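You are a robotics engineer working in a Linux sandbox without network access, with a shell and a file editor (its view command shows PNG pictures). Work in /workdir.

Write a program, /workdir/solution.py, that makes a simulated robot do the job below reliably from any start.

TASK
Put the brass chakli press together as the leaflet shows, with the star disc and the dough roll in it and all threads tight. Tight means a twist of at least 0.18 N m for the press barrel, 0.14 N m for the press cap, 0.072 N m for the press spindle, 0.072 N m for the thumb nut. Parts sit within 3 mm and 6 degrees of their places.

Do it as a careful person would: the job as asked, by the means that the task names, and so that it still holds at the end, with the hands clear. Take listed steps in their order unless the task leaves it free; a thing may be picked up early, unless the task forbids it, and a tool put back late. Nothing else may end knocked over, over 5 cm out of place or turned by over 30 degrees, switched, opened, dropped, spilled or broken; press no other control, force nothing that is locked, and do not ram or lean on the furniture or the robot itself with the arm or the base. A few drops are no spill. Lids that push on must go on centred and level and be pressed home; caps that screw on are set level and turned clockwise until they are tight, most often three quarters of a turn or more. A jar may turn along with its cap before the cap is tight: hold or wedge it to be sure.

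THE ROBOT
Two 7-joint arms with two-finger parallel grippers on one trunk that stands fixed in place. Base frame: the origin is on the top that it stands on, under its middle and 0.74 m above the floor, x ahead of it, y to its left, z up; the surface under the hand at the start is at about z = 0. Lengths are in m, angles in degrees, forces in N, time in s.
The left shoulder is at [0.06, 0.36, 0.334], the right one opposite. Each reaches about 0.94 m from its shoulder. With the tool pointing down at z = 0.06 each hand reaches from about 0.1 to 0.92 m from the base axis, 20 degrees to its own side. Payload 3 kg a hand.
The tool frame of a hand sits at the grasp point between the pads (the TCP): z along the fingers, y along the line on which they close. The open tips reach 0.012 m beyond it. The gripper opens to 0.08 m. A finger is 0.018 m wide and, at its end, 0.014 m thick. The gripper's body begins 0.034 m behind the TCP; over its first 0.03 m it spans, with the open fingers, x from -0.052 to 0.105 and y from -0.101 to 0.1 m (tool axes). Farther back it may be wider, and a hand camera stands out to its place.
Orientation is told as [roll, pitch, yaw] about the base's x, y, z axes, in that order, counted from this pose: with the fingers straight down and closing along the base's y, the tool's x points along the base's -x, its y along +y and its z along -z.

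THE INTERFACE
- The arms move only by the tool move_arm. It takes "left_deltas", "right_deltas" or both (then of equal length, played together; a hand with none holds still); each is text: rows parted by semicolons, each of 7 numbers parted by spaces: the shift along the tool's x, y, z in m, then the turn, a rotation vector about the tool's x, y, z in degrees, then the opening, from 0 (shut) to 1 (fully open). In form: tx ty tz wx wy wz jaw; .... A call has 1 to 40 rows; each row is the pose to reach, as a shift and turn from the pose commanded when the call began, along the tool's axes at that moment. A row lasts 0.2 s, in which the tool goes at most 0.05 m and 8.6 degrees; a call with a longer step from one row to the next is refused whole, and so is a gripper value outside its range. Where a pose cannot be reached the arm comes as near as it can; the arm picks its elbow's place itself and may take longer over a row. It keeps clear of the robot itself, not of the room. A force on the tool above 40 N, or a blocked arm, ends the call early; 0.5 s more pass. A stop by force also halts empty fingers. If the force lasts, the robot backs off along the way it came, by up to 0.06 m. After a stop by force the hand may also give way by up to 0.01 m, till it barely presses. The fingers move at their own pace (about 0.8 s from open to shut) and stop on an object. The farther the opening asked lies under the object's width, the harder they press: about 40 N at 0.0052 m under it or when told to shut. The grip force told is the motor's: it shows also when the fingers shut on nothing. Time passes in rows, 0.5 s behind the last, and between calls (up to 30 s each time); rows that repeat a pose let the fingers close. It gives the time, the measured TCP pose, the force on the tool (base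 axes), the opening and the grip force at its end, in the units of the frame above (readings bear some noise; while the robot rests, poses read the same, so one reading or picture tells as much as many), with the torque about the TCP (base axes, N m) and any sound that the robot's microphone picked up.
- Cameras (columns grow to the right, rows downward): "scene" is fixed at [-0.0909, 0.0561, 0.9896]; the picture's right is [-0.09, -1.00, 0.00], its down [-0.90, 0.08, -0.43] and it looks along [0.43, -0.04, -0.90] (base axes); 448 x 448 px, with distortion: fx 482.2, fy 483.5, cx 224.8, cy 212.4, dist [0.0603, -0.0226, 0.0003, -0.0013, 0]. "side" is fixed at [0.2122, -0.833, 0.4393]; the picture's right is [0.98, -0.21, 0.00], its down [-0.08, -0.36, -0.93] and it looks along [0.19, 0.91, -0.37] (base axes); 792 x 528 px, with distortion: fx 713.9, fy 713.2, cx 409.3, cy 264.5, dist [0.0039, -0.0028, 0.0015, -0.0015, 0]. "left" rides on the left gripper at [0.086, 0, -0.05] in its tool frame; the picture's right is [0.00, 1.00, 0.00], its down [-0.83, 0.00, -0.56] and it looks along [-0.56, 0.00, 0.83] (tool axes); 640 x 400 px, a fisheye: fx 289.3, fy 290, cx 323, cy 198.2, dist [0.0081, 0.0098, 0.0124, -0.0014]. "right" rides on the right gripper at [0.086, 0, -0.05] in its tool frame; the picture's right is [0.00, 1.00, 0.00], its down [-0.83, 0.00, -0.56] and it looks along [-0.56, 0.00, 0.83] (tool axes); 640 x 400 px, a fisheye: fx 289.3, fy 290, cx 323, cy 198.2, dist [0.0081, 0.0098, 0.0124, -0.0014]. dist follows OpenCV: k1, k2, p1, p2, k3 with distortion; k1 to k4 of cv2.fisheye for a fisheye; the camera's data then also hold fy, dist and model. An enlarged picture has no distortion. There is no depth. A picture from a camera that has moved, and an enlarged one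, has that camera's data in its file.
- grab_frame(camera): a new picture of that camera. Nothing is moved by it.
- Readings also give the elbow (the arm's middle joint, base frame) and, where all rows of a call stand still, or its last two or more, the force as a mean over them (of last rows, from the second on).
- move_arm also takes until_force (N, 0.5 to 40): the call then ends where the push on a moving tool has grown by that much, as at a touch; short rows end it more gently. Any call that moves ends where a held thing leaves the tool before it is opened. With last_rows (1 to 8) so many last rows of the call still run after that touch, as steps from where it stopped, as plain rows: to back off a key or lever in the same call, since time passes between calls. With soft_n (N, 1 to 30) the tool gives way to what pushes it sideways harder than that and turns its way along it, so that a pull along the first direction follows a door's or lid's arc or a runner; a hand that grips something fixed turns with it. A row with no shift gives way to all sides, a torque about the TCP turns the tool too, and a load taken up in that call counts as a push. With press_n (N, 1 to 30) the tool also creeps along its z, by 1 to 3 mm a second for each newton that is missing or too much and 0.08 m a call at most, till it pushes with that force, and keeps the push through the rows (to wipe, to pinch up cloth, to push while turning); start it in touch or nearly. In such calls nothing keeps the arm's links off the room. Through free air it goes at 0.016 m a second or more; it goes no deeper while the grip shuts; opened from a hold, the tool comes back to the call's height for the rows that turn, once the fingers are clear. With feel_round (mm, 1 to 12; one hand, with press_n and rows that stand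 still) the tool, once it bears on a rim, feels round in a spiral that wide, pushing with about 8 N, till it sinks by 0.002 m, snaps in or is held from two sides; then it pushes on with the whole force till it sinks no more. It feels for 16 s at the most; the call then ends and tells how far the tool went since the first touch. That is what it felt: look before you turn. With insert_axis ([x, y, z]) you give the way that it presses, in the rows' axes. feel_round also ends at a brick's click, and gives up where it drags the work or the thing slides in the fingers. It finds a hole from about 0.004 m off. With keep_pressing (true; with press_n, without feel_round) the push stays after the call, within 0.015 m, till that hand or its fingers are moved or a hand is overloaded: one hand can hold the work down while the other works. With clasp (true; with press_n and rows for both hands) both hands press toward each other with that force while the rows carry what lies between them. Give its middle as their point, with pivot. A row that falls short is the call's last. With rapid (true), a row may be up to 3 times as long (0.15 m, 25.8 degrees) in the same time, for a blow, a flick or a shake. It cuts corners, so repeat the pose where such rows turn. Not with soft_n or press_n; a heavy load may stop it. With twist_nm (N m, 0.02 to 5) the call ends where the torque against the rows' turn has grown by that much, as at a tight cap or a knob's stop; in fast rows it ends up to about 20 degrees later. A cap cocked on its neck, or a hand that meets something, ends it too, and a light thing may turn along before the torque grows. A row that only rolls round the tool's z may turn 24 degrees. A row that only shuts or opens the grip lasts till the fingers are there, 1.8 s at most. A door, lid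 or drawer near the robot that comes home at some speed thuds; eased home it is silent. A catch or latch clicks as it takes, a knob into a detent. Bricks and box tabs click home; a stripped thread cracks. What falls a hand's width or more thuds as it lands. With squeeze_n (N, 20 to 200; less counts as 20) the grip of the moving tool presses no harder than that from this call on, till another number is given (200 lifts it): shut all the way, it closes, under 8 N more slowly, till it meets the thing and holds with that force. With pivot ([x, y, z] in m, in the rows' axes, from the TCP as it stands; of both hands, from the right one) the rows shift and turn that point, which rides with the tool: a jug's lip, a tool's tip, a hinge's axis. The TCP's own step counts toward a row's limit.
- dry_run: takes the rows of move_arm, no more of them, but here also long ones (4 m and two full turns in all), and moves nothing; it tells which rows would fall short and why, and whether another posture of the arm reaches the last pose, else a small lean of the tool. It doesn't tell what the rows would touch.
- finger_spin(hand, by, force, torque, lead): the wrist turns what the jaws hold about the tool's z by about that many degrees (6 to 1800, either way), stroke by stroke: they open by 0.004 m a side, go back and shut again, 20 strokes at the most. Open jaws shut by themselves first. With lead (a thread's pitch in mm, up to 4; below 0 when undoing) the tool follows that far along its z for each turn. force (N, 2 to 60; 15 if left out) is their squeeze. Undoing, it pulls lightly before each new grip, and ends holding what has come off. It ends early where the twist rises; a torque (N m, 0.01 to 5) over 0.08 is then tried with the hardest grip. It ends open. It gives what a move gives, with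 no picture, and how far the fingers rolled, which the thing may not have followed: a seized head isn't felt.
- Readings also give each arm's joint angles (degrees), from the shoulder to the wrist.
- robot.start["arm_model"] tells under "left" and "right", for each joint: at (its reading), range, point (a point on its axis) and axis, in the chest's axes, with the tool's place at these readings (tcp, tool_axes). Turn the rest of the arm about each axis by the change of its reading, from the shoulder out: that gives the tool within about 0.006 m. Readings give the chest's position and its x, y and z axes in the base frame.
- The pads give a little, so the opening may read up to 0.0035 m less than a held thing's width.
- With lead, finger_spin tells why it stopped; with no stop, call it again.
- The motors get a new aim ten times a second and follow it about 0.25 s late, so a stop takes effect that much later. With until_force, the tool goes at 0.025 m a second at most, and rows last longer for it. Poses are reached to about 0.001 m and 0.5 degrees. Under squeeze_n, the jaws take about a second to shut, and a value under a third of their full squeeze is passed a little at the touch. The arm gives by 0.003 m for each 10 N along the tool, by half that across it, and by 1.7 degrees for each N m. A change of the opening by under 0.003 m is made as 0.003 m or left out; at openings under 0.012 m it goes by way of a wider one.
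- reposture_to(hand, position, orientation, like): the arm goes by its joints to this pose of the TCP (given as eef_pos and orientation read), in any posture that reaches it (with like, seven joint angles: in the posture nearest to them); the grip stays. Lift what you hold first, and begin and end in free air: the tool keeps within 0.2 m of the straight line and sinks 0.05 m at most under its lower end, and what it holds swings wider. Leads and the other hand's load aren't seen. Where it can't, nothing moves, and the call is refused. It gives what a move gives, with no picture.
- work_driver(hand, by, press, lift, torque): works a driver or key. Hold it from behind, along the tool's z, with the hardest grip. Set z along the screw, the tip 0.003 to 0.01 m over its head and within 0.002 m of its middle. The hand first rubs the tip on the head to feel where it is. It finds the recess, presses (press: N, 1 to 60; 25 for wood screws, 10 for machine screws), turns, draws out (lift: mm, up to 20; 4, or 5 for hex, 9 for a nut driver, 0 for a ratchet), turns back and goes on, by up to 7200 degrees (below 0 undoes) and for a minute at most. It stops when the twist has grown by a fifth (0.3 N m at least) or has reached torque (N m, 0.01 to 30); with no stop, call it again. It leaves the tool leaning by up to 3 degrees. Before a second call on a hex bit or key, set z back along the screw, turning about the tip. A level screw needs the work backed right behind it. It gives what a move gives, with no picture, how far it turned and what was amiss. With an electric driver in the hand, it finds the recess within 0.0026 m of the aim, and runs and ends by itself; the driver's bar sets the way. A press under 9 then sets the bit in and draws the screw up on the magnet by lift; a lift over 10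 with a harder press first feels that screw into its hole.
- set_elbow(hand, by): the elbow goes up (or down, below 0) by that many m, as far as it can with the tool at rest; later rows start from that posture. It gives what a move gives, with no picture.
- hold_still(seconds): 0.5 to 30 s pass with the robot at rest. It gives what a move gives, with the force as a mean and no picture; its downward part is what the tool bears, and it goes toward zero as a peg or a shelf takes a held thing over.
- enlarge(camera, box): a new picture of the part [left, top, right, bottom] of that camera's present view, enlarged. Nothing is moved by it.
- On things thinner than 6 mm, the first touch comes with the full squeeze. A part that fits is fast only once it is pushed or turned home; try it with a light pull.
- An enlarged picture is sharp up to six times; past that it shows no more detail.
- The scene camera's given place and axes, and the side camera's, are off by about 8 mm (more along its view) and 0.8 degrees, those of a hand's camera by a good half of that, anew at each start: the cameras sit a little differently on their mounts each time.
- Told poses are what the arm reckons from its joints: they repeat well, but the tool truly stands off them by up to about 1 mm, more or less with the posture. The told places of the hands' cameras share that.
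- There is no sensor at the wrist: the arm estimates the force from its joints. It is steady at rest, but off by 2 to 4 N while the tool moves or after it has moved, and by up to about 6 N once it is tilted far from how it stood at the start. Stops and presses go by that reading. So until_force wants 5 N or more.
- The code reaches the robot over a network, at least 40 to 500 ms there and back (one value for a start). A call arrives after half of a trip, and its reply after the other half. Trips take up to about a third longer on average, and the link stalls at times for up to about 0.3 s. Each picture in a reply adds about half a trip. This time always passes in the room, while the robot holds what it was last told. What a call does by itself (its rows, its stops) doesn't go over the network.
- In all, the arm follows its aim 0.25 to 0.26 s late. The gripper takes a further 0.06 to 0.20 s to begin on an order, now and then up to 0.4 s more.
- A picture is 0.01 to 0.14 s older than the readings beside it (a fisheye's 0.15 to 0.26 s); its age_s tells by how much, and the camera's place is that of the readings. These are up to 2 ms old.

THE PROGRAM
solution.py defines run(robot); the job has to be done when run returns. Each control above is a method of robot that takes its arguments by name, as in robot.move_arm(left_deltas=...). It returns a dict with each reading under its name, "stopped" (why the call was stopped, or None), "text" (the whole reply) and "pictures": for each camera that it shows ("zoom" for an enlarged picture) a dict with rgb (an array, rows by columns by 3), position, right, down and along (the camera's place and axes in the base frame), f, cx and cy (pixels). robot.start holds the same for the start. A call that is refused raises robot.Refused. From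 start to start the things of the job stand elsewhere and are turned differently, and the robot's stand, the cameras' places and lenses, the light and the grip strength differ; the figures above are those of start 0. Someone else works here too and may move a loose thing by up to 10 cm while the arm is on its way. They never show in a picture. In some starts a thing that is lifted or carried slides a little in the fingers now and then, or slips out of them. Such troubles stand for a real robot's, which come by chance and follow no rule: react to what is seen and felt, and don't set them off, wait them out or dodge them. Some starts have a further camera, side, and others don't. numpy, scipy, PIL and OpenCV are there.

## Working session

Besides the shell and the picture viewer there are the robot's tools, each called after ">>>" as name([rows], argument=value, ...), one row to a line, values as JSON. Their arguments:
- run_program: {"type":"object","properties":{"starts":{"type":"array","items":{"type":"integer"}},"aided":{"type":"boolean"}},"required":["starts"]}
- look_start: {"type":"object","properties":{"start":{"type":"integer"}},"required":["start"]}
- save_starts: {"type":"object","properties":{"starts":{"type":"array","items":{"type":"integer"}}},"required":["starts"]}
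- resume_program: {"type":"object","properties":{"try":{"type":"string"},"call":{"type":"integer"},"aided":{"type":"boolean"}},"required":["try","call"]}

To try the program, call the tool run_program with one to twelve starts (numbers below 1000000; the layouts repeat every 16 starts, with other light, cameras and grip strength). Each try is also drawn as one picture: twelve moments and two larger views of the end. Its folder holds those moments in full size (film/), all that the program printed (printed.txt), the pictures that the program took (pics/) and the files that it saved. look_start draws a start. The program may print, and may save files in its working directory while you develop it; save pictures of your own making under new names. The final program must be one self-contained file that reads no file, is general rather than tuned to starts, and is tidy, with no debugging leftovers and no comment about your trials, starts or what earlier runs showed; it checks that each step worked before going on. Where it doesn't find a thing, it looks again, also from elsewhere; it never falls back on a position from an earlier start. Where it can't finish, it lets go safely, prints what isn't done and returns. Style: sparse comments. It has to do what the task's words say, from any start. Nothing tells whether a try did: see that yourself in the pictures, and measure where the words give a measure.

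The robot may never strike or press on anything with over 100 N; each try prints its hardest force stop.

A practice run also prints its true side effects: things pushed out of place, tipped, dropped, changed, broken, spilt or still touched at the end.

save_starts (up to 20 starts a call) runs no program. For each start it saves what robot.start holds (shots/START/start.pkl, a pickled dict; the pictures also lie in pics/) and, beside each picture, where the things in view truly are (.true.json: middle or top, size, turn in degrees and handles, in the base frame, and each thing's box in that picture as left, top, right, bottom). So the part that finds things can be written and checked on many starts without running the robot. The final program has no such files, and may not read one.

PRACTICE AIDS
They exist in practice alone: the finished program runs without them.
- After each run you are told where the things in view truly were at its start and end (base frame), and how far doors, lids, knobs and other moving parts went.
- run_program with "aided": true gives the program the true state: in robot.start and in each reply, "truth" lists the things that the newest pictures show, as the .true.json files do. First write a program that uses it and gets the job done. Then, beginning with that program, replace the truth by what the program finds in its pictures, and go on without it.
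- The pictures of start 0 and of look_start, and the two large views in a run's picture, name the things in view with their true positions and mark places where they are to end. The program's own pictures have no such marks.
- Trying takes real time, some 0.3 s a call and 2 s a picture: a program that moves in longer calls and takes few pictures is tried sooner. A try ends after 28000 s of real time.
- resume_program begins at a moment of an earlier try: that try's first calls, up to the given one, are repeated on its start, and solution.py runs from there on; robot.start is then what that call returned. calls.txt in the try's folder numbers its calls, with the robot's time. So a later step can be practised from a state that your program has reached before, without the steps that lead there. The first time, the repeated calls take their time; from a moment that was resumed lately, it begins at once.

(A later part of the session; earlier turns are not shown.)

```bash
cd /workdir; cat dev/lg.sh dev/tight.sh dev/angles.py
```

```text
#!/bin/bash
# lg.sh RUN [from-pattern] : compact log
sed -n "/${2:-.}/,\$p" /workdir/runs/$1/log.txt | sed "s/{'head pan, tilt': [^]]*\]}\?//; s/hold_still  {'seconds': 0.5}/rest/; s/move_arm //" | grep -v "grab_frame\|^<< lower\|^>>\| rest -> \| view [0-9]*$" | cut -c1-${3:-200}
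#!/bin/bash
# tight.sh RUN from to : pressing calls only
sed -n "/$2/,/$3/p" /workdir/runs/$1/log.txt | grep "press_n\|^TRUTH\|<< examine" | sed -E "s/^ *#([0-9]+) move_arm ([0-9]+) rows.*'press_n': ([0-9]+).* p\[([^]]*)\] o\[([^]]*)\] F\[([^]]*)\] Tz([-0-9.]+) gap([0-9.]+) g([0-9.]+) q\[[^]]*\] *(STOP)?.*/\1 r\2 P\3 p \4 o \5 F \6 T \7 \8 g\9/; s/\| (crank|thumb nut|sieve disc|ribbon disc) [^|]*//g" | cut -c1-250
import pickle,re,sys,glob
HOST={'barrel':('press barrel','press ring'),'cap':('press cap','press barrel'),'spindle':('press spindle','press cap'),'thumb':('thumb nut','press spindle')}
def angles(run):
    cur=None; last=None; out=[]; before=None
    for l in open('runs/%s/log.txt'%run):
        m=re.match(r'\s+#\d+ view (\d+)',l)
        if m: last=int(m[1])
        m=re.match(r'>> set_on \w+ (\w+)',l)
        if m: cur=m[1]; before=last
        if cur and l.startswith('<< examine'):
            T0,T1=(pickle.load(open('runs/%s/v%03d.pkl'%(run,n),'rb'))['truth'] for n in (before,last))
            a,b=HOST[cur]
            if a in T0 and a in T1:
                rel=lambda T:T[a]['yaw']-T[b]['yaw']
                out.append('%s %d (ring turned %d)'%(cur,(rel(T0)-rel(T1))%360,(T0['press ring']['yaw']-T1['press ring']['yaw'])%360))
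            cur=None
    return out
for run in sys.argv[1:]:
    try: print(run,angles(run))
    except Exception as e: print(run,'--',repr(e)[:60])
```

```bash
cd /workdir && sed -n 300,352p runs/048_start9/log.txt | cut -c1-260; python3 dev/angles.py 048_start1 048_start3
```

```text
      fit(measure_load) barrel     foot [ 0.   0.  78.1] lean 179.8 axis [-0.003  0.002 -1.   ] head -90.1 q 0.33
      fit(measure_load) barrel     foot [-0.6 -0.  85.3] lean 179.1 axis [ 0.015  0.003 -1.   ] head -90.1 q 0.05
      fit(measure_load) barrel     foot [-0.7 -0.1 88.7] lean 179.1 axis [ 0.015  0.003 -1.   ] head -90.1 q 0.07
<< measure_load 0.1s barrel     foot [ 0.   0.  78.1] lean 179.8 axis [-0.003  0.002 -1.   ] head -90.1 q 0.31
   #164 move_arm 4 rows to 0.0006 0.0002 0.0049 -0 -0.39 -0 0 {'until_force': 6.0} -> r t237.0 p[0.2858, 0.0302, 0.0953] o[0.1, 0.1, -142.3] F[0.0, 1.1, -3.2] Tz0.01 gap0.0498 g25.2 q[36, 12, 22, 147, -12, 22, -149]  
<< come_down 0.3s 
>> set_on right barrel
   #165 move_arm 1 rows to -0 -0.0002 0.0032 -0 -0.29 -0 0 {'until_force': 6.0} -> r t237.8 p[0.2859, 0.0313, 0.0917] o[0.1, 0.1, -142.3] F[1.1, 0.5, -3.9] Tz0.07 gap0.0498 g24.8 q[37, 13, 21, 146, -13, 22, -148]  
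   #166 move_arm 3 rows to -0.0005 0.0001 0.0056 -0 -0.29 -0 0 {'until_force': 6.0} -> r t239.3 p[0.2859, 0.0303, 0.0877] o[0.1, -0.6, -142.3] F[1.2, 1.0, -5.3] Tz0.02 gap0.0498 g25.1 q[37, 14, 21, 146, -13, 22, -148] STOP in row 3 (right hand): the force on t
<< set_on 0.0s 
>> start_thread right barrel
   #167 move_arm 32 rows to -0.0003 -0.001 0 -1.26 0.21 -119.99 0 {'press_n': 14, 'soft_n': 2} -> r t246.3 p[0.2859, 0.0299, 0.0856] o[0.1, -0.4, -22.3] F[-0.4, -0.8, 10.6] Tz-0.15 gap0.0498 g25.2 q[78, 14, -16, 146, 10, 21, 75]  
   #168 move_arm 1 rows to 0 0 0 0 0 0 0.77  -> r t247.8 p[0.2859, 0.0298, 0.0857] o[0.1, -0.4, -22.3] F[-0.8, 0.6, -2.8] Tz-0.05 gap0.0620 g0.0 q[78, 14, -16, 146, 10, 21, 75]  
   #169 move_arm 1 rows to 0 0 -0.0066 0 0 0 0.77  -> r t248.7 p[0.2839, 0.0281, 0.0855] o[0.1, -0.4, -22.3] F[1.2, 0.4, -2.7] Tz0.01 gap0.0620 g0.1 q[78, 13, -16, 147, 10, 20, 76]  
<< start_thread 0.0s 
>> screw right barrel 
   #170 move_arm 11 rows to 0 0 0 0 0 119.5 0.77  -> r t251.5 p[0.2851, 0.0283, 0.0857] o[0.4, 0.0, -141.6] F[0.2, 1.5, -2.5] Tz0.04 gap0.0620 g0.1 q[35, 14, 22, 146, -16, 21, -147]  
   #171 move_arm 1 rows to 0.0014 -0.0015 0 0.4 0 -0 0.77  -> r t252.3 p[0.2848, 0.0304, 0.0854] o[0.0, -0.4, -142.0] F[-0.5, 0.5, -2.2] Tz-0.03 gap0.0620 g0.1 q[35, 14, 23, 146, -15, 22, -147]  
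   #172 move_arm 1 rows to 0 0 0 0 0 0 0  -> r t253.9 p[0.285, 0.0301, 0.0853] o[0.0, -0.3, -142.0] F[-0.2, 0.4, -1.9] Tz-0.03 gap0.0490 g24.3 q[35, 14, 23, 146, -15, 22, -147]  
   #173 move_arm 14 rows to 0 0 0 -0 -0 -120 0 {'press_n': 14, 'soft_n': 2} -> r t257.8 p[0.2854, 0.0305, 0.084] o[0.1, -0.4, -21.7] F[1.1, -0.7, 14.6] Tz-0.08 gap0.0490 g25.4 q[78, 14, -16, 146, 10, 20, 75]  
   #174 move_arm 1 rows to 0 0 0 0 0 0 0.76  -> r t259.3 p[0.2854, 0.0303, 0.084] o[0.1, -0.4, -21.7] F[0.3, 0.3, -1.7] Tz-0.08 gap0.0610 g0.2 q[78, 14, -16, 146, 10, 20, 75]  
   #175 move_arm 1 rows to 0 0 -0.0066 0 0 0 0.76  -> r t260.1 p[0.2837, 0.0289, 0.084] o[-0.5, 0.0, -21.7] F[1.2, 1.9, -3.4] Tz0.01 gap0.0610 g0.1 q[78, 14, -16, 146, 10, 21, 75]  
   #176 move_arm 11 rows to 0 0 0 0 0 120.4 0.76  -> r t263.0 p[0.2841, 0.0281, 0.0835] o[0.4, -0.1, -141.7] F[-0.6, 1.3, -2.0] Tz0.00 gap0.0610 g0.0 q[31, 15, 26, 146, -18, 22, -145]  
   #177 move_arm 1 rows to 0.0025 -0.0011 -0.0008 0.4 0.1 0 0.76  -> r t263.8 p[0.2853, 0.0307, 0.0847] o[-0.4, -0.1, -142.1] F[1.2, 0.0, -3.3] Tz-0.08 gap0.0610 g0.1 q[33, 15, 24, 146, -16, 21, -147]  
   #178 move_arm 1 rows to 0 0 0 0 0 0 0  -> r t265.5 p[0.2855, 0.0312, 0.0847] o[-0.4, -0.1, -142.1] F[1.1, 1.5, -3.5] Tz-0.11 gap0.0498 g25.4 q[33, 15, 24, 146, -16, 21, -147]  
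   #179 move_arm 12 rows to 0 0 0 -0 -0 -170 0 {'press_n': 14, 'soft_n': 2} -> r t268.9 p[0.2849, 0.031, 0.0825] o[-0.1, -0.4, 27.9] F[0.4, 0.2, 11.8] Tz0.03 gap0.0498 g24.9 q[68, 14, -7, 147, 4, 20, 29]  
   #180 move_arm 1 rows to 0 0 0 0 0 0 0.77  -> r t270.3 p[0.2848, 0.0306, 0.0824] o[0.0, -0.5, 27.9] F[0.6, 0.0, -3.6] Tz0.02 gap0.0620 g0.0 q[68, 14, -7, 147, 4, 20, 29]  
   #181 move_arm 1 rows to 0 0 -0.0066 0 0 0 0.77  -> r t271.1 p[0.284, 0.0297, 0.0826] o[0.2, -0.1, 27.9] F[0.2, 0.5, -2.1] Tz0.01 gap0.0620 g0.0 q[68, 13, -7, 147, 5, 20, 28]  
>> tighten right barrel
   #182 move_arm 9 rows to 0 0 0 0 0 166.5 0.77  -> r t273.6 p[0.2841, 0.0292, 0.0822] o[-0.2, -0.3, -138.4] F[1.1, 0.5, -2.8] Tz-0.04 gap0.0620 g0.0 q[29, 15, 28, 146, -19, 21, -148]  
>> feel_twist right 
   #183 move_arm 2 rows to 0 0 0 0 0 30 0.77  -> r t274.6 p[0.2843, 0.0294, 0.0817] o[-0.2, -0.4, -168.8] F[-0.8, 0.5, -2.9] Tz-0.12 gap0.0620 g0.1 q[34, 15, 23, 146, -15, 21, -120]  
   #184 move_arm 2 rows to 0 0 0 0 0 30 0.77  -> r t275.6 p[0.2848, 0.0296, 0.0821] o[-0.2, -0.1, 161.1] F[1.2, 1.6, -1.9] Tz0.11 gap0.0620 g0.1 q[43, 14, 16, 147, -10, 20, -94]  
   #185 move_arm 2 rows to 0 0 0 0 0 30 0.77  -> r t276.7 p[0.2845, 0.0296, 0.082] o[-0.2, -0.2, 131.1] F[1.2, 0.3, -3.9] Tz-0.04 gap0.0620 g0.2 q[48, 14, 11, 147, -7, 20, -66]  
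   #186 move_arm 2 rows to 0 0 0 0 0 30 0.77  -> r t277.7 p[0.284, 0.0297, 0.0819] o[0.2, -0.1, 101.0] F[-0.7, -0.1, -2.7] Tz0.04 gap0.0620 g0.1 q[53, 14, 6, 147, -4, 20, -38]  
   #187 move_arm 2 rows to 0 0 0 0 0 30 0.77  -> r t278.7 p[0.2841, 0.0296, 0.0817] o[0.3, -0.2, 70.9] F[-0.5, 0.8, -3.7] Tz-0.02 gap0.0620 g0.0 q[58, 13, 2, 147, -1, 20, -10]  
   #188 move_arm 2 rows to 0 0 0 0 0 30 0.77  -> r t279.8 p[0.2841, 0.0295, 0.0815] o[0.2, 0.1, 40.9] F[-0.4, 0.8, -2.7] Tz-0.07 gap0.0620 g0.0 q[63, 14, -2, 147, 2, 20, 17]  
   #189 move_arm 2 rows to 0 0 0 0 0 30 0.77  -> r t280.8 p[0.2843, 0.0295, 0.0816] o[0.3, 0.1, 11.1] F[0.2, 2.2, -2.3] Tz-0.10 gap0.0620 g0.2 q[71, 14, -10, 147, 8, 20, 43]  
   #190 move_arm 2 rows to 0 0 0 0 0 30 0.77  -> r t281.8 p[0.2844, 0.0295, 0.0814] o[0.3, 0.2, -18.8] F[1.0, 1.3, -1.3] Tz-0.02 gap0.0620 g0.1 q[76, 14, -14, 147, 11, 20, 71]  
TWIST P0 0.027
<< feel_twist 0.0s 
   #191 move_arm 11 rows to 0 0 0 0 0 124.1 0.77  -> r t284.6 p[0.2847, 0.0299, 0.0819] o[-0.3, -0.1, -142.3] F[-0.6, 0.9, -2.0] Tz-0.05 gap0.0620 g0.1 q[31, 15, 26, 146, -18, 21, -145]  
   #192 move_arm 3 rows to 0.0009 -0.0006 0.0204 -0.3 0.1 -0 0.77  -> r t286.0 p[0.2838, 0.0307, 0.0617] o[0.1, 0.1, -142.8] F[-0.3, 0.6, -1.8] Tz-0.12 gap0.0620 g0.1 q[34, 19, 22, 145, -23, 18, -140]  
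   #193 move_arm 1 rows to 0 0 0 0 0 0 0  -> r t287.5 p[0.284, 0.0306, 0.0618] o[0.0, 0.2, -142.8] F[0.0, 1.1, -2.2] Tz-0.11 gap0.0492 g24.7 q[34, 19, 22, 145, -22, 18, -141]  
>> feel_twist right 
   #194 move_arm 4 rows to 0 0 0 0 0 30 0 {'press_n': 23, 'soft_n': 2} -> r t289.0 p[0.2841, 0.0315, 0.0615] o[-0.1, 0.3, -172.9] F[-0.4, 0.2, 20.0] Tz-0.12 gap0.0492 g24.7 q[41, 18, 16, 146, -18, 18, -114]  
   #195 move_arm 4 rows to 0 0 0 0 0 30 0 {'press_n': 23, 'soft_n': 2} -> r t290.4 p[0.2845, 0.0306, 0.0614] o[-0.1, -0.3, 157.5] F[-0.3, -2.7, 22.6] Tz-0.04 gap0.0492 g24.7 q[46, 18, 12, 146, -11, 17, -89]  
   #196 move_arm 4 rows to 0 0 0 0 0 30 0 {'press_n': 23, 'soft_n': 2} -> r t291.1 p[0.2839, 0.0306, 0.0612] o[-0.2, -0.3, 157.4] F[-1.5, 1.3, -2.5] Tz0.00 gap0.0490 g24.4 q[46, 18, 12, 146, -11, 17, -89] STOP in row 1 (right hand): the force on the tool passe
<< feel_twist TROUBLE the right hand was stopped: stopped in row 1 (right hand): the force on the tool passed its limit at 40 N (the readings are from after the stop); the commanded pose is now the measured one
<< tighten TROUBLE the right hand was stopped: stopped in row 1 (right hand): the force on the tool passed its limit at 40 N (the readings are from after the stop); the commanded pose is now the measured one
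<< screw TROUBLE the right hand was stopped: stopped in row 1 (right hand): the force on the tool passed its limit at 40 N (the readings are from after the stop); the commanded pose is now the measured one
<< put_on TROUBLE the right hand was stopped: stopped in row 1 (right hand): the force on the tool passed its limit at 40 N (the readings are from after the stop); the commanded pose is now the measured one
TRUTH ring [285, 30] t0 z[0, 14] | star disc [286, 30] t0 z[3, 5] | dough roll [212, 251] t0 z[8, 58] | piston [246, 186] t0 z[8, 41] | crank [306, -337] t88 z[-2, 21] | barrel [285, 30] t0 z[5, 95] | cap [232, -165] t0 z[8, 35] | spindle [360, -250] t0 z[8, 1
048_start1 ['barrel 9 (ring turned 217)', 'cap 249 (ring turned 349)', 'spindle 48 (ring turned 238)', 'thumb 49 (ring turned 1)']
048_start3 ['barrel 6 (ring turned 62)', 'cap 1 (ring turned 19)', 'spindle 41 (ring turned 229)', 'thumb 68 (ring turned 354)']
```

```bash
cd /workdir && dev/tight.sh 048_start1 "CHECKPOINT piston" "CHECKPOINT spindle" | cut -c1-330; grep -n "sound" runs/048_start1/log.txt | head; cat runs/048_start1/printed.txt
```

```text
TRUTH ring [291, 132] t0 z[0, 14] | star disc [291, 133] t0 z[3, 5] | dough roll [290, 133] t0 z[5, 55] | piston [290, 133] t0 z[55, 88] | barrel [291, 132] t0 z[5, 95] | cap [238, 6] t0 z[8, 35] | spindle [360, -150] t0 z[8, 110] 
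376 r32 P12 p 0.2897, 0.1323, 0.1148 o 0.1, 0.0, -14.2 F 0.5, 3.4, 9.0 T 0.04 0.0208 g43.2
382 r14 P12 p 0.291, 0.1327, 0.1125 o -0.6, 0.8, -19.7 F 1.0, -1.3, 13.1 T 0.10 0.0217 g43.0
388 r12 P12 p 0.2907, 0.1328, 0.1113 o -0.1, -0.1, 31.7 F -2.1, -1.1, 12.7 T 0.20 0.0208 g42.7
403 r4 P24 p 0.2898, 0.1331, 0.1119 o 0.0, 0.2, -165.6 F -1.3, -1.1, 23.7 T 0.24 0.0208 g42.8
404 r4 P24 p 0.2898, 0.1334, 0.1117 o 0.0, 0.2, 164.3 F -0.7, -0.5, 20.6 T 0.07 0.0208 g43.7
405 r4 P24 p 0.2902, 0.1335, 0.1115 o 0.0, 0.2, 134.4 F -2.9, -1.1, 22.9 T 0.04 0.0208 g42.8
406 r4 P24 p 0.2905, 0.1336, 0.1113 o 0.0, 0.2, 104.2 F 0.5, 3.1, 22.7 T 0.01 0.0208 g43.2
407 r4 P24 p 0.2908, 0.1339, 0.1113 o 0.0, 0.2, 74.4 F 1.5, 0.4, 25.3 T 0.12 0.0208 g42.7
408 r4 P24 p 0.2911, 0.1337, 0.1111 o 0.0, 0.2, 44.2 F 1.1, 0.8, 22.8 T 0.08 0.0208 g43.6
409 r4 P24 p 0.2913, 0.1334, 0.111 o 0.0, 0.0, 14.2 F -1.9, 0.2, 25.8 T 0.03 0.0208 g43.1
410 r4 P24 p 0.291, 0.1329, 0.1106 o 0.0, 0.0, -15.7 F -0.2, 2.4, 22.6 T 0.03 0.0208 g43.2
416 r4 P24 p 0.2905, 0.132, 0.1119 o 0.0, 0.0, -164.8 F -2.7, -3.5, 21.9 T 0.07 0.0208 g42.9
417 r4 P24 p 0.2905, 0.131, 0.1118 o 0.1, 0.0, 165.1 F -3.0, -3.3, 25.0 T 0.13 0.0208 g43.3
418 r4 P24 p 0.2899, 0.1305, 0.1113 o 0.1, 0.1, 134.9 F -0.7, -2.4, 24.0 T 0.11 0.0208 g43.8
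419 r4 P24 p 0.2896, 0.1301, 0.1114 o 0.1, 0.1, 105.1 F -2.2, 0.3, 24.9 T 0.15 0.0208 g42.8
420 r4 P24 p 0.2889, 0.13, 0.1111 o 0.1, 0.1, 75.3 F -5.3, 0.8, 21.8 T 0.02 0.0208 g43.1
421 r4 P24 p 0.2884, 0.1305, 0.111 o 0.0, 0.1, 45.1 F -6.0, -1.8, 25.5 T -0.03 0.0208 g43.0
422 r4 P24 p 0.288, 0.131, 0.1108 o 0.0, 0.1, 14.9 F -1.8, 3.7, 21.4 T 0.16 0.0208 g43.1
423 r4 P24 p 0.2879, 0.1315, 0.1108 o 0.1, 0.1, -15.0 F 0.8, 5.7, 22.0 T -0.03 0.0208 g43.0
429 r4 P24 p 0.2873, 0.1314, 0.1119 o -0.1, 0.1, -163.9 F -0.9, 3.9, 20.5 T 0.09 0.0208 g42.8
430 r4 P24 p 0.2873, 0.1318, 0.1117 o 0.0, 0.1, 166.1 F -1.4, -0.1, 22.2 T 0.06 0.0208 g43.1
431 r4 P24 p 0.2875, 0.1319, 0.1116 o 0.0, 0.1, 135.9 F -1.7, -0.3, 21.9 T 0.09 0.0208 g43.1
432 r4 P24 p 0.2878, 0.1321, 0.1114 o 0.0, 0.1, 106.1 F 0.1, 2.2, 23.5 T 0.14 0.0208 g42.9
433 r4 P24 p 0.288, 0.1321, 0.1112 o 0.0, 0.1, 75.7 F -1.7, -0.3, 24.3 T 0.11 0.0208 g43.3
434 r4 P24 p 0.2882, 0.1319, 0.111 o 0.0, 0.1, 46.1 F -1.1, 0.0, 25.6 T 0.13 0.0208 g43.6
435 r4 P24 p 0.2884, 0.1316, 0.1108 o 0.0, 0.1, 15.8 F 0.6, 0.2, 22.8 T 0.04 0.0208 g43.1
436 r4 P24 p 0.2883, 0.1315, 0.1107 o 0.0, 0.1, -14.0 F -0.8, -0.3, 25.3 T 0.10 0.0208 g43.2
442 r4 P24 p 0.2877, 0.131, 0.1118 o 0.0, 0.0, -162.5 F -1.3, 1.9, 19.6 T 0.16 0.0208 g42.8
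443 r4 P24 p 0.2877, 0.1311, 0.1116 o 0.1, 0.1, 167.4 F -2.4, 0.2, 26.5 T 0.02 0.0208 g42.5
444 r4 P24 p 0.2877, 0.1313, 0.1116 o 0.0, 0.1, 137.4 F -1.5, 1.1, 19.0 T 0.05 0.0208 g43.4
445 r4 P24 p 0.2878, 0.1313, 0.1114 o 0.0, 0.1, 107.2 F -0.2, 0.3, 23.0 T 0.06 0.0208 g43.2
446 r4 P24 p 0.2879, 0.1313, 0.1112 o 0.0, 0.1, 77.1 F 0.3, 0.8, 22.1 T -0.05 0.0208 g42.5
447 r4 P24 p 0.2878, 0.1312, 0.1109 o 0.0, 0.1, 47.0 F -2.0, 0.6, 22.8 T 0.17 0.0208 g42.6
448 r4 P24 p 0.2879, 0.1312, 0.1108 o 0.0, 0.1, 17.2 F 0.4, -1.7, 24.6 T 0.16 0.0208 g42.9
449 r4 P24 p 0.2879, 0.1311, 0.1106 o -0.1, 0.0, -12.7 F 0.6, -0.9, 24.5 T 0.01 0.0208 g42.8
455 r4 P24 p 0.2883, 0.1295, 0.1118 o 0.1, -0.1, -162.4 F -1.4, -4.3, 21.9 T 0.22 0.0208 g43.4
456 r4 P24 p 0.2882, 0.1289, 0.1118 o 0.2, 0.0, 167.6 F -2.4, -6.6, 26.4 T 0.00 0.0208 g43.1
457 r4 P24 p 0.2878, 0.1279, 0.1115 o 0.1, 0.0, 137.6 F -2.4, -4.4, 23.5 T -0.08 0.0208 g42.5
458 r4 P24 p 0.2873, 0.1273, 0.1115 o 0.1, 0.1, 107.6 F -2.6, -2.9, 22.8 T 0.05 0.0208 g43.4
459 r4 P24 p 0.2862, 0.1273, 0.1113 o 0.0, 0.0, 77.5 F -2.5, 1.0, 20.9 T 0.11 0.0208 g43.1
460 r4 P24 p 0.2854, 0.1278, 0.1111 o 0.0, 0.1, 47.5 F -3.3, 0.1, 23.8 T -0.05 0.0208 g43.0
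461 r4 P24 p 0.2849, 0.1282, 0.1108 o 0.0, 0.0, 17.3 F -3.0, 0.4, 23.6 T 0.13 0.0208 g42.9
462 r4 P24 p 0.2849, 0.1292, 0.1106 o 0.1, 0.0, -12.7 F -1.0, 5.3, 24.0 T -0.04 0.0208 g43.2
TRUTH ring [287, 128] t0 z[0, 14] | star disc [287, 129] t0 z[3, 5] | dough roll [286, 129] t0 z[5, 55] | piston [286, 128] t0 z[55, 88] | barrel [287, 128] t0 z[5, 95] | cap [287, 128] t0 z[86, 113] | spindle [360, -150] t0 z[8, 110] 
<< examine 0.3s cap        foot [286.5 128.   85.4] lean 0.0 axis [-0.  0.  1.] head 0.1 q 0.91
481 r4 P12 p 0.2867, 0.1282, 0.1124 o -0.4, 0.3, -145.2 F 0.7, -2.1, 10.5 T 0.11 0.0208 g43.2
496 r4 P24 p 0.2868, 0.1283, 0.1113 o -0.3, 0.4, -171.0 F -1.4, -2.0, 22.7 T 0.07 0.0208 g42.6
497 r4 P24 p 0.2867, 0.1281, 0.111 o -0.3, 0.1, 158.7 F -1.1, -1.3, 21.3 T 0.11 0.0208 g42.6
498 r4 P24 p 0.2865, 0.1279, 0.1101 o 0.0, -0.2, 129.2 F -0.6, 0.8, 22.6 T -0.25 0.0208 g42.9
499 r4 P24 p 0.2871, 0.1281, 0.1103 o 0.0, -0.2, 99.5 F 1.1, -0.3, 25.4 T -0.19 0.0208 g42.9
500 r4 P24 p 0.2862, 0.1282, 0.1102 o 0.0, -0.1, 69.8 F 0.7, -1.1, 22.6 T -0.00 0.0208 g43.3
501 r4 P24 p 0.2865, 0.1282, 0.1102 o 0.0, -0.1, 40.2 F 0.5, -0.2, 24.7 T -0.21 0.0208 g43.1
502 r4 P24 p 0.2867, 0.1284, 0.1099 o 0.0, -0.1, 10.2 F -0.1, -2.5, 25.6 T -0.12 0.0208 g43.0
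503 r4 P24 p 0.287, 0.1278, 0.1103 o 0.0, 0.0, -19.7 F 0.6, 0.8, 23.4 T -0.09 0.0208 g42.5
509 r4 P24 p 0.2864, 0.1282, 0.1101 o 0.0, 0.0, -171.3 F -0.8, -0.2, 21.0 T -0.24 0.0208 g43.0
510 r4 P24 p 0.2872, 0.1283, 0.1099 o 0.0, 0.0, 159.1 F 1.6, 0.5, 23.3 T -0.15 0.0208 g42.9
511 r4 P24 p 0.2861, 0.129, 0.11 o 0.0, 0.0, 129.3 F -0.8, 1.1, 21.8 T -0.10 0.0208 g43.6
512 r4 P24 p 0.2863, 0.1291, 0.11 o 0.0, 0.0, 99.3 F -1.2, 1.5, 24.1 T -0.28 0.0208 g43.0
513 r4 P24 p 0.2864, 0.1291, 0.11 o 0.0, 0.0, 69.5 F -1.9, 2.3, 25.0 T -0.02 0.0208 g43.0
514 r4 P24 p 0.2868, 0.1289, 0.1101 o 0.0, 0.0, 40.0 F -0.8, -1.0, 25.2 T -0.27 0.0208 g42.7
515 r4 P24 p 0.2866, 0.1288, 0.1101 o 0.0, 0.0, 10.1 F -0.6, 1.3, 22.2 T 0.00 0.0208 g43.8
516 r4 P24 p 0.2858, 0.1285, 0.1099 o 0.0, -0.1, -19.7 F -1.2, -0.7, 23.1 T -0.20 0.0208 g42.9
<< examine 0.2s 
TRUTH ring [294, 125] t0 z[0, 14] | star disc [293, 125] t0 z[3, 5] | dough roll [294, 125] t0 z[5, 55] | piston [293, 125] t0 z[55, 88] | barrel [294, 125] t0 z[5, 95] | cap [294, 125] t0 z[85, 112] | spindle [360, -150] t0 z[8, 110] 
<< examine 0.2s 
<< examine 0.2s cap        foot [293.4 125.3  84.8] lean 0.0 axis [0. 0. 1.] head -0.2 q 0.90
578 r4 P24 p 0.2953, 0.126, 0.112 o 0.3, 0.3, -172.5 F 0.9, -0.8, 20.9 T -0.23 0.0217 g43.0
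579 r4 P24 p 0.2949, 0.126, 0.1121 o 0.4, -0.2, 157.7 F -0.5, -2.4, 25.0 T -0.15 0.0208 g42.8
580 r4 P24 p 0.2941, 0.1263, 0.1119 o 0.7, -0.1, 128.1 F -2.3, 1.0, 25.0 T -0.25 0.0208 g42.8
581 r4 P24 p 0.294, 0.1261, 0.1119 o 0.7, 0.0, 98.2 F -2.0, 2.1, 23.2 T -0.25 0.0208 g42.4
582 r4 P24 p 0.2938, 0.1259, 0.1119 o 0.7, 0.3, 68.3 F 0.0, 1.0, 22.1 T -0.06 0.0208 g43.2
583 r4 P24 p 0.2933, 0.1261, 0.1119 o 0.7, 0.1, 38.6 F -1.5, 3.5, 24.0 T -0.24 0.0208 g43.2
584 r4 P24 p 0.2934, 0.1259, 0.1119 o 0.7, 0.1, 9.0 F 0.3, 2.5, 23.6 T -0.09 0.0208 g43.4
585 r4 P24 p 0.2935, 0.1256, 0.1119 o 0.8, 0.2, -21.1 F -2.5, -0.2, 24.8 T -0.05 0.0208 g43.0
591 r4 P24 p 0.2956, 0.1271, 0.1118 o -0.4, 0.5, -172.6 F 2.1, 1.0, 21.2 T -0.23 0.0208 g42.9
592 r4 P24 p 0.2955, 0.1274, 0.1117 o -0.8, 0.4, 157.7 F 2.0, 1.4, 23.2 T -0.18 0.0208 g43.2
593 r4 P24 p 0.2953, 0.1273, 0.1117 o -0.7, -0.2, 128.2 F 0.0, 2.0, 22.7 T -0.22 0.0208 g43.3
594 r4 P24 p 0.296, 0.1279, 0.1119 o -0.7, -0.2, 98.4 F 1.2, -0.2, 26.5 T -0.26 0.0208 g43.0
595 r4 P24 p 0.2969, 0.127, 0.1117 o -0.8, -0.4, 68.3 F 0.7, 0.3, 23.3 T -0.12 0.0208 g43.0
596 r4 P24 p 0.2964, 0.1263, 0.112 o -0.8, -0.4, 38.8 F -2.2, -1.1, 23.4 T -0.28 0.0208 g43.1
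597 r4 P24 p 0.2961, 0.1262, 0.112 o -0.9, -0.4, 9.3 F 0.0, -2.2, 24.2 T -0.04 0.0208 g43.0
598 r4 P24 p 0.2963, 0.1263, 0.112 o -0.9, -0.5, -20.4 F 0.4, 1.3, 24.6 T -0.22 0.0208 g43.2
<< examine 0.3s cap        foot [294.8 126.2  84.7] lean 0.0 axis [-0.  0.  1.] head 0.3 q 0.89
TRUTH ring [295, 126] t0 z[0, 14] | star disc [294, 127] t0 z[3, 5] | dough roll [294, 126] t0 z[5, 55] | piston [295, 126] t0 z[55, 88] | barrel [295, 126] t0 z[5, 95] | cap [295, 126] t0 z[85, 112] | spindle [360, -150] t0 z[8, 110] 
641 r32 P8 p 0.2953, 0.1261, 0.185 o -0.2, 0.8, -14.3 F 0.3, -3.1, 8.0 T 0.09 0.0167 g43.1
647 r14 P8 p 0.2953, 0.1257, 0.1802 o -0.2, 0.4, -10.9 F -0.6, 1.2, 7.6 T 0.16 0.0167 g42.9
653 r14 P8 p 0.2943, 0.1258, 0.177 o 0.0, -0.3, -10.2 F -2.3, 1.0, 5.0 T 0.02 0.0167 g42.7
659 r14 P8 p 0.2957, 0.1262, 0.173 o 0.2, 0.1, -8.4 F -0.5, -0.9, 7.5 T 0.04 0.0167 g42.8
665 r14 P8 p 0.2952, 0.1262, 0.1698 o 0.0, 0.2, -9.2 F -3.9, -0.1, 8.6 T 0.12 0.0167 g42.9
671 r12 P8 p 0.2958, 0.127, 0.1679 o 0.5, -0.2, 41.2 F -1.9, -1.5, 4.0 T 0.05 0.0167 g42.6
678 r8 P2 p 0.2963, 0.1275, 0.1661 o -0.1, 0.3, -8.3 F -2.7, 0.7, 1.8 T 0.01 0.0170 g42.9
693 r4 P18 p 0.2965, 0.1286, 0.1647 o -0.2, 0.0, -157.4 F -1.6, -1.4, 12.5 T -0.05 0.0170 g42.6
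694 r4 P18 p 0.2969, 0.1283, 0.1642 o -0.4, 0.1, 172.3 F -0.5, 0.4, 18.3 T -0.01 0.0170 g42.8
695 r4 P18 p 0.2972, 0.1282, 0.1638 o -0.2, 0.0, 142.5 F -1.1, -2.0, 16.9 T -0.18 0.0170 g43.0
696 r4 P18 p 0.2974, 0.1282, 0.1637 o -0.1, -0.3, 112.7 F -1.2, 0.3, 16.9 T -0.28 0.0167 g43.0
697 r4 P18 p 0.2968, 0.128, 0.1637 o 0.0, -0.2, 83.2 F -1.4, 1.5, 17.6 T -0.10 0.0170 g43.3
698 r4 P18 p 0.297, 0.1284, 0.1637 o 0.0, 0.1, 53.3 F -0.1, 0.1, 16.8 T -0.17 0.0167 g43.2
699 r4 P18 p 0.2973, 0.1286, 0.1637 o 0.0, 0.0, 23.3 F 0.2, 1.3, 18.2 T -0.09 0.0167 g43.0
700 r4 P18 p 0.2971, 0.1284, 0.1637 o -0.1, 0.0, -6.8 F -0.2, -2.2, 17.6 T -0.06 0.0167 g42.8
706 r4 P18 p 0.2973, 0.1298, 0.1654 o -0.2, 0.4, -157.8 F -2.2, 1.0, 13.2 T -0.10 0.0170 g42.9
707 r4 P18 p 0.2973, 0.1301, 0.1652 o -0.1, 0.2, 172.5 F -3.9, 0.2, 20.0 T -0.14 0.0170 g43.3
708 r4 P18 p 0.2981, 0.1294, 0.1654 o -0.4, 0.2, 142.2 F 1.3, -0.9, 15.5 T -0.10 0.0170 g43.1
709 r4 P18 p 0.2976, 0.1296, 0.1653 o -0.2, 0.0, 112.6 F -0.2, 0.4, 17.8 T -0.10 0.0170 g42.5
710 r4 P18 p 0.298, 0.1293, 0.1651 o -0.2, -0.4, 82.5 F -0.4, -1.2, 16.3 T -0.32 0.0170 g43.0
711 r4 P18 p 0.2971, 0.1299, 0.1645 o -0.1, -0.6, 52.9 F -0.2, -2.3, 18.7 T -0.15 0.0170 g43.4
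712 r4 P18 p 0.298, 0.1297, 0.1645 o 0.0, -0.7, 23.1 F 0.1, -0.3, 19.4 T -0.21 0.0167 g43.4
713 r4 P18 p 0.2981, 0.1288, 0.1642 o 0.0, -0.6, -6.8 F 0.7, -3.6, 16.9 T -0.02 0.0167 g42.8
<< examine 0.4s spindle    foot [297.6 129.1  88.2] lean 0.0 axis [-0.  0.  1.] head -1.3 q 0.79
Setback: the cap does not get tight.
Setback: the cap is not in its place.
The press is together and its threads are tight.
```

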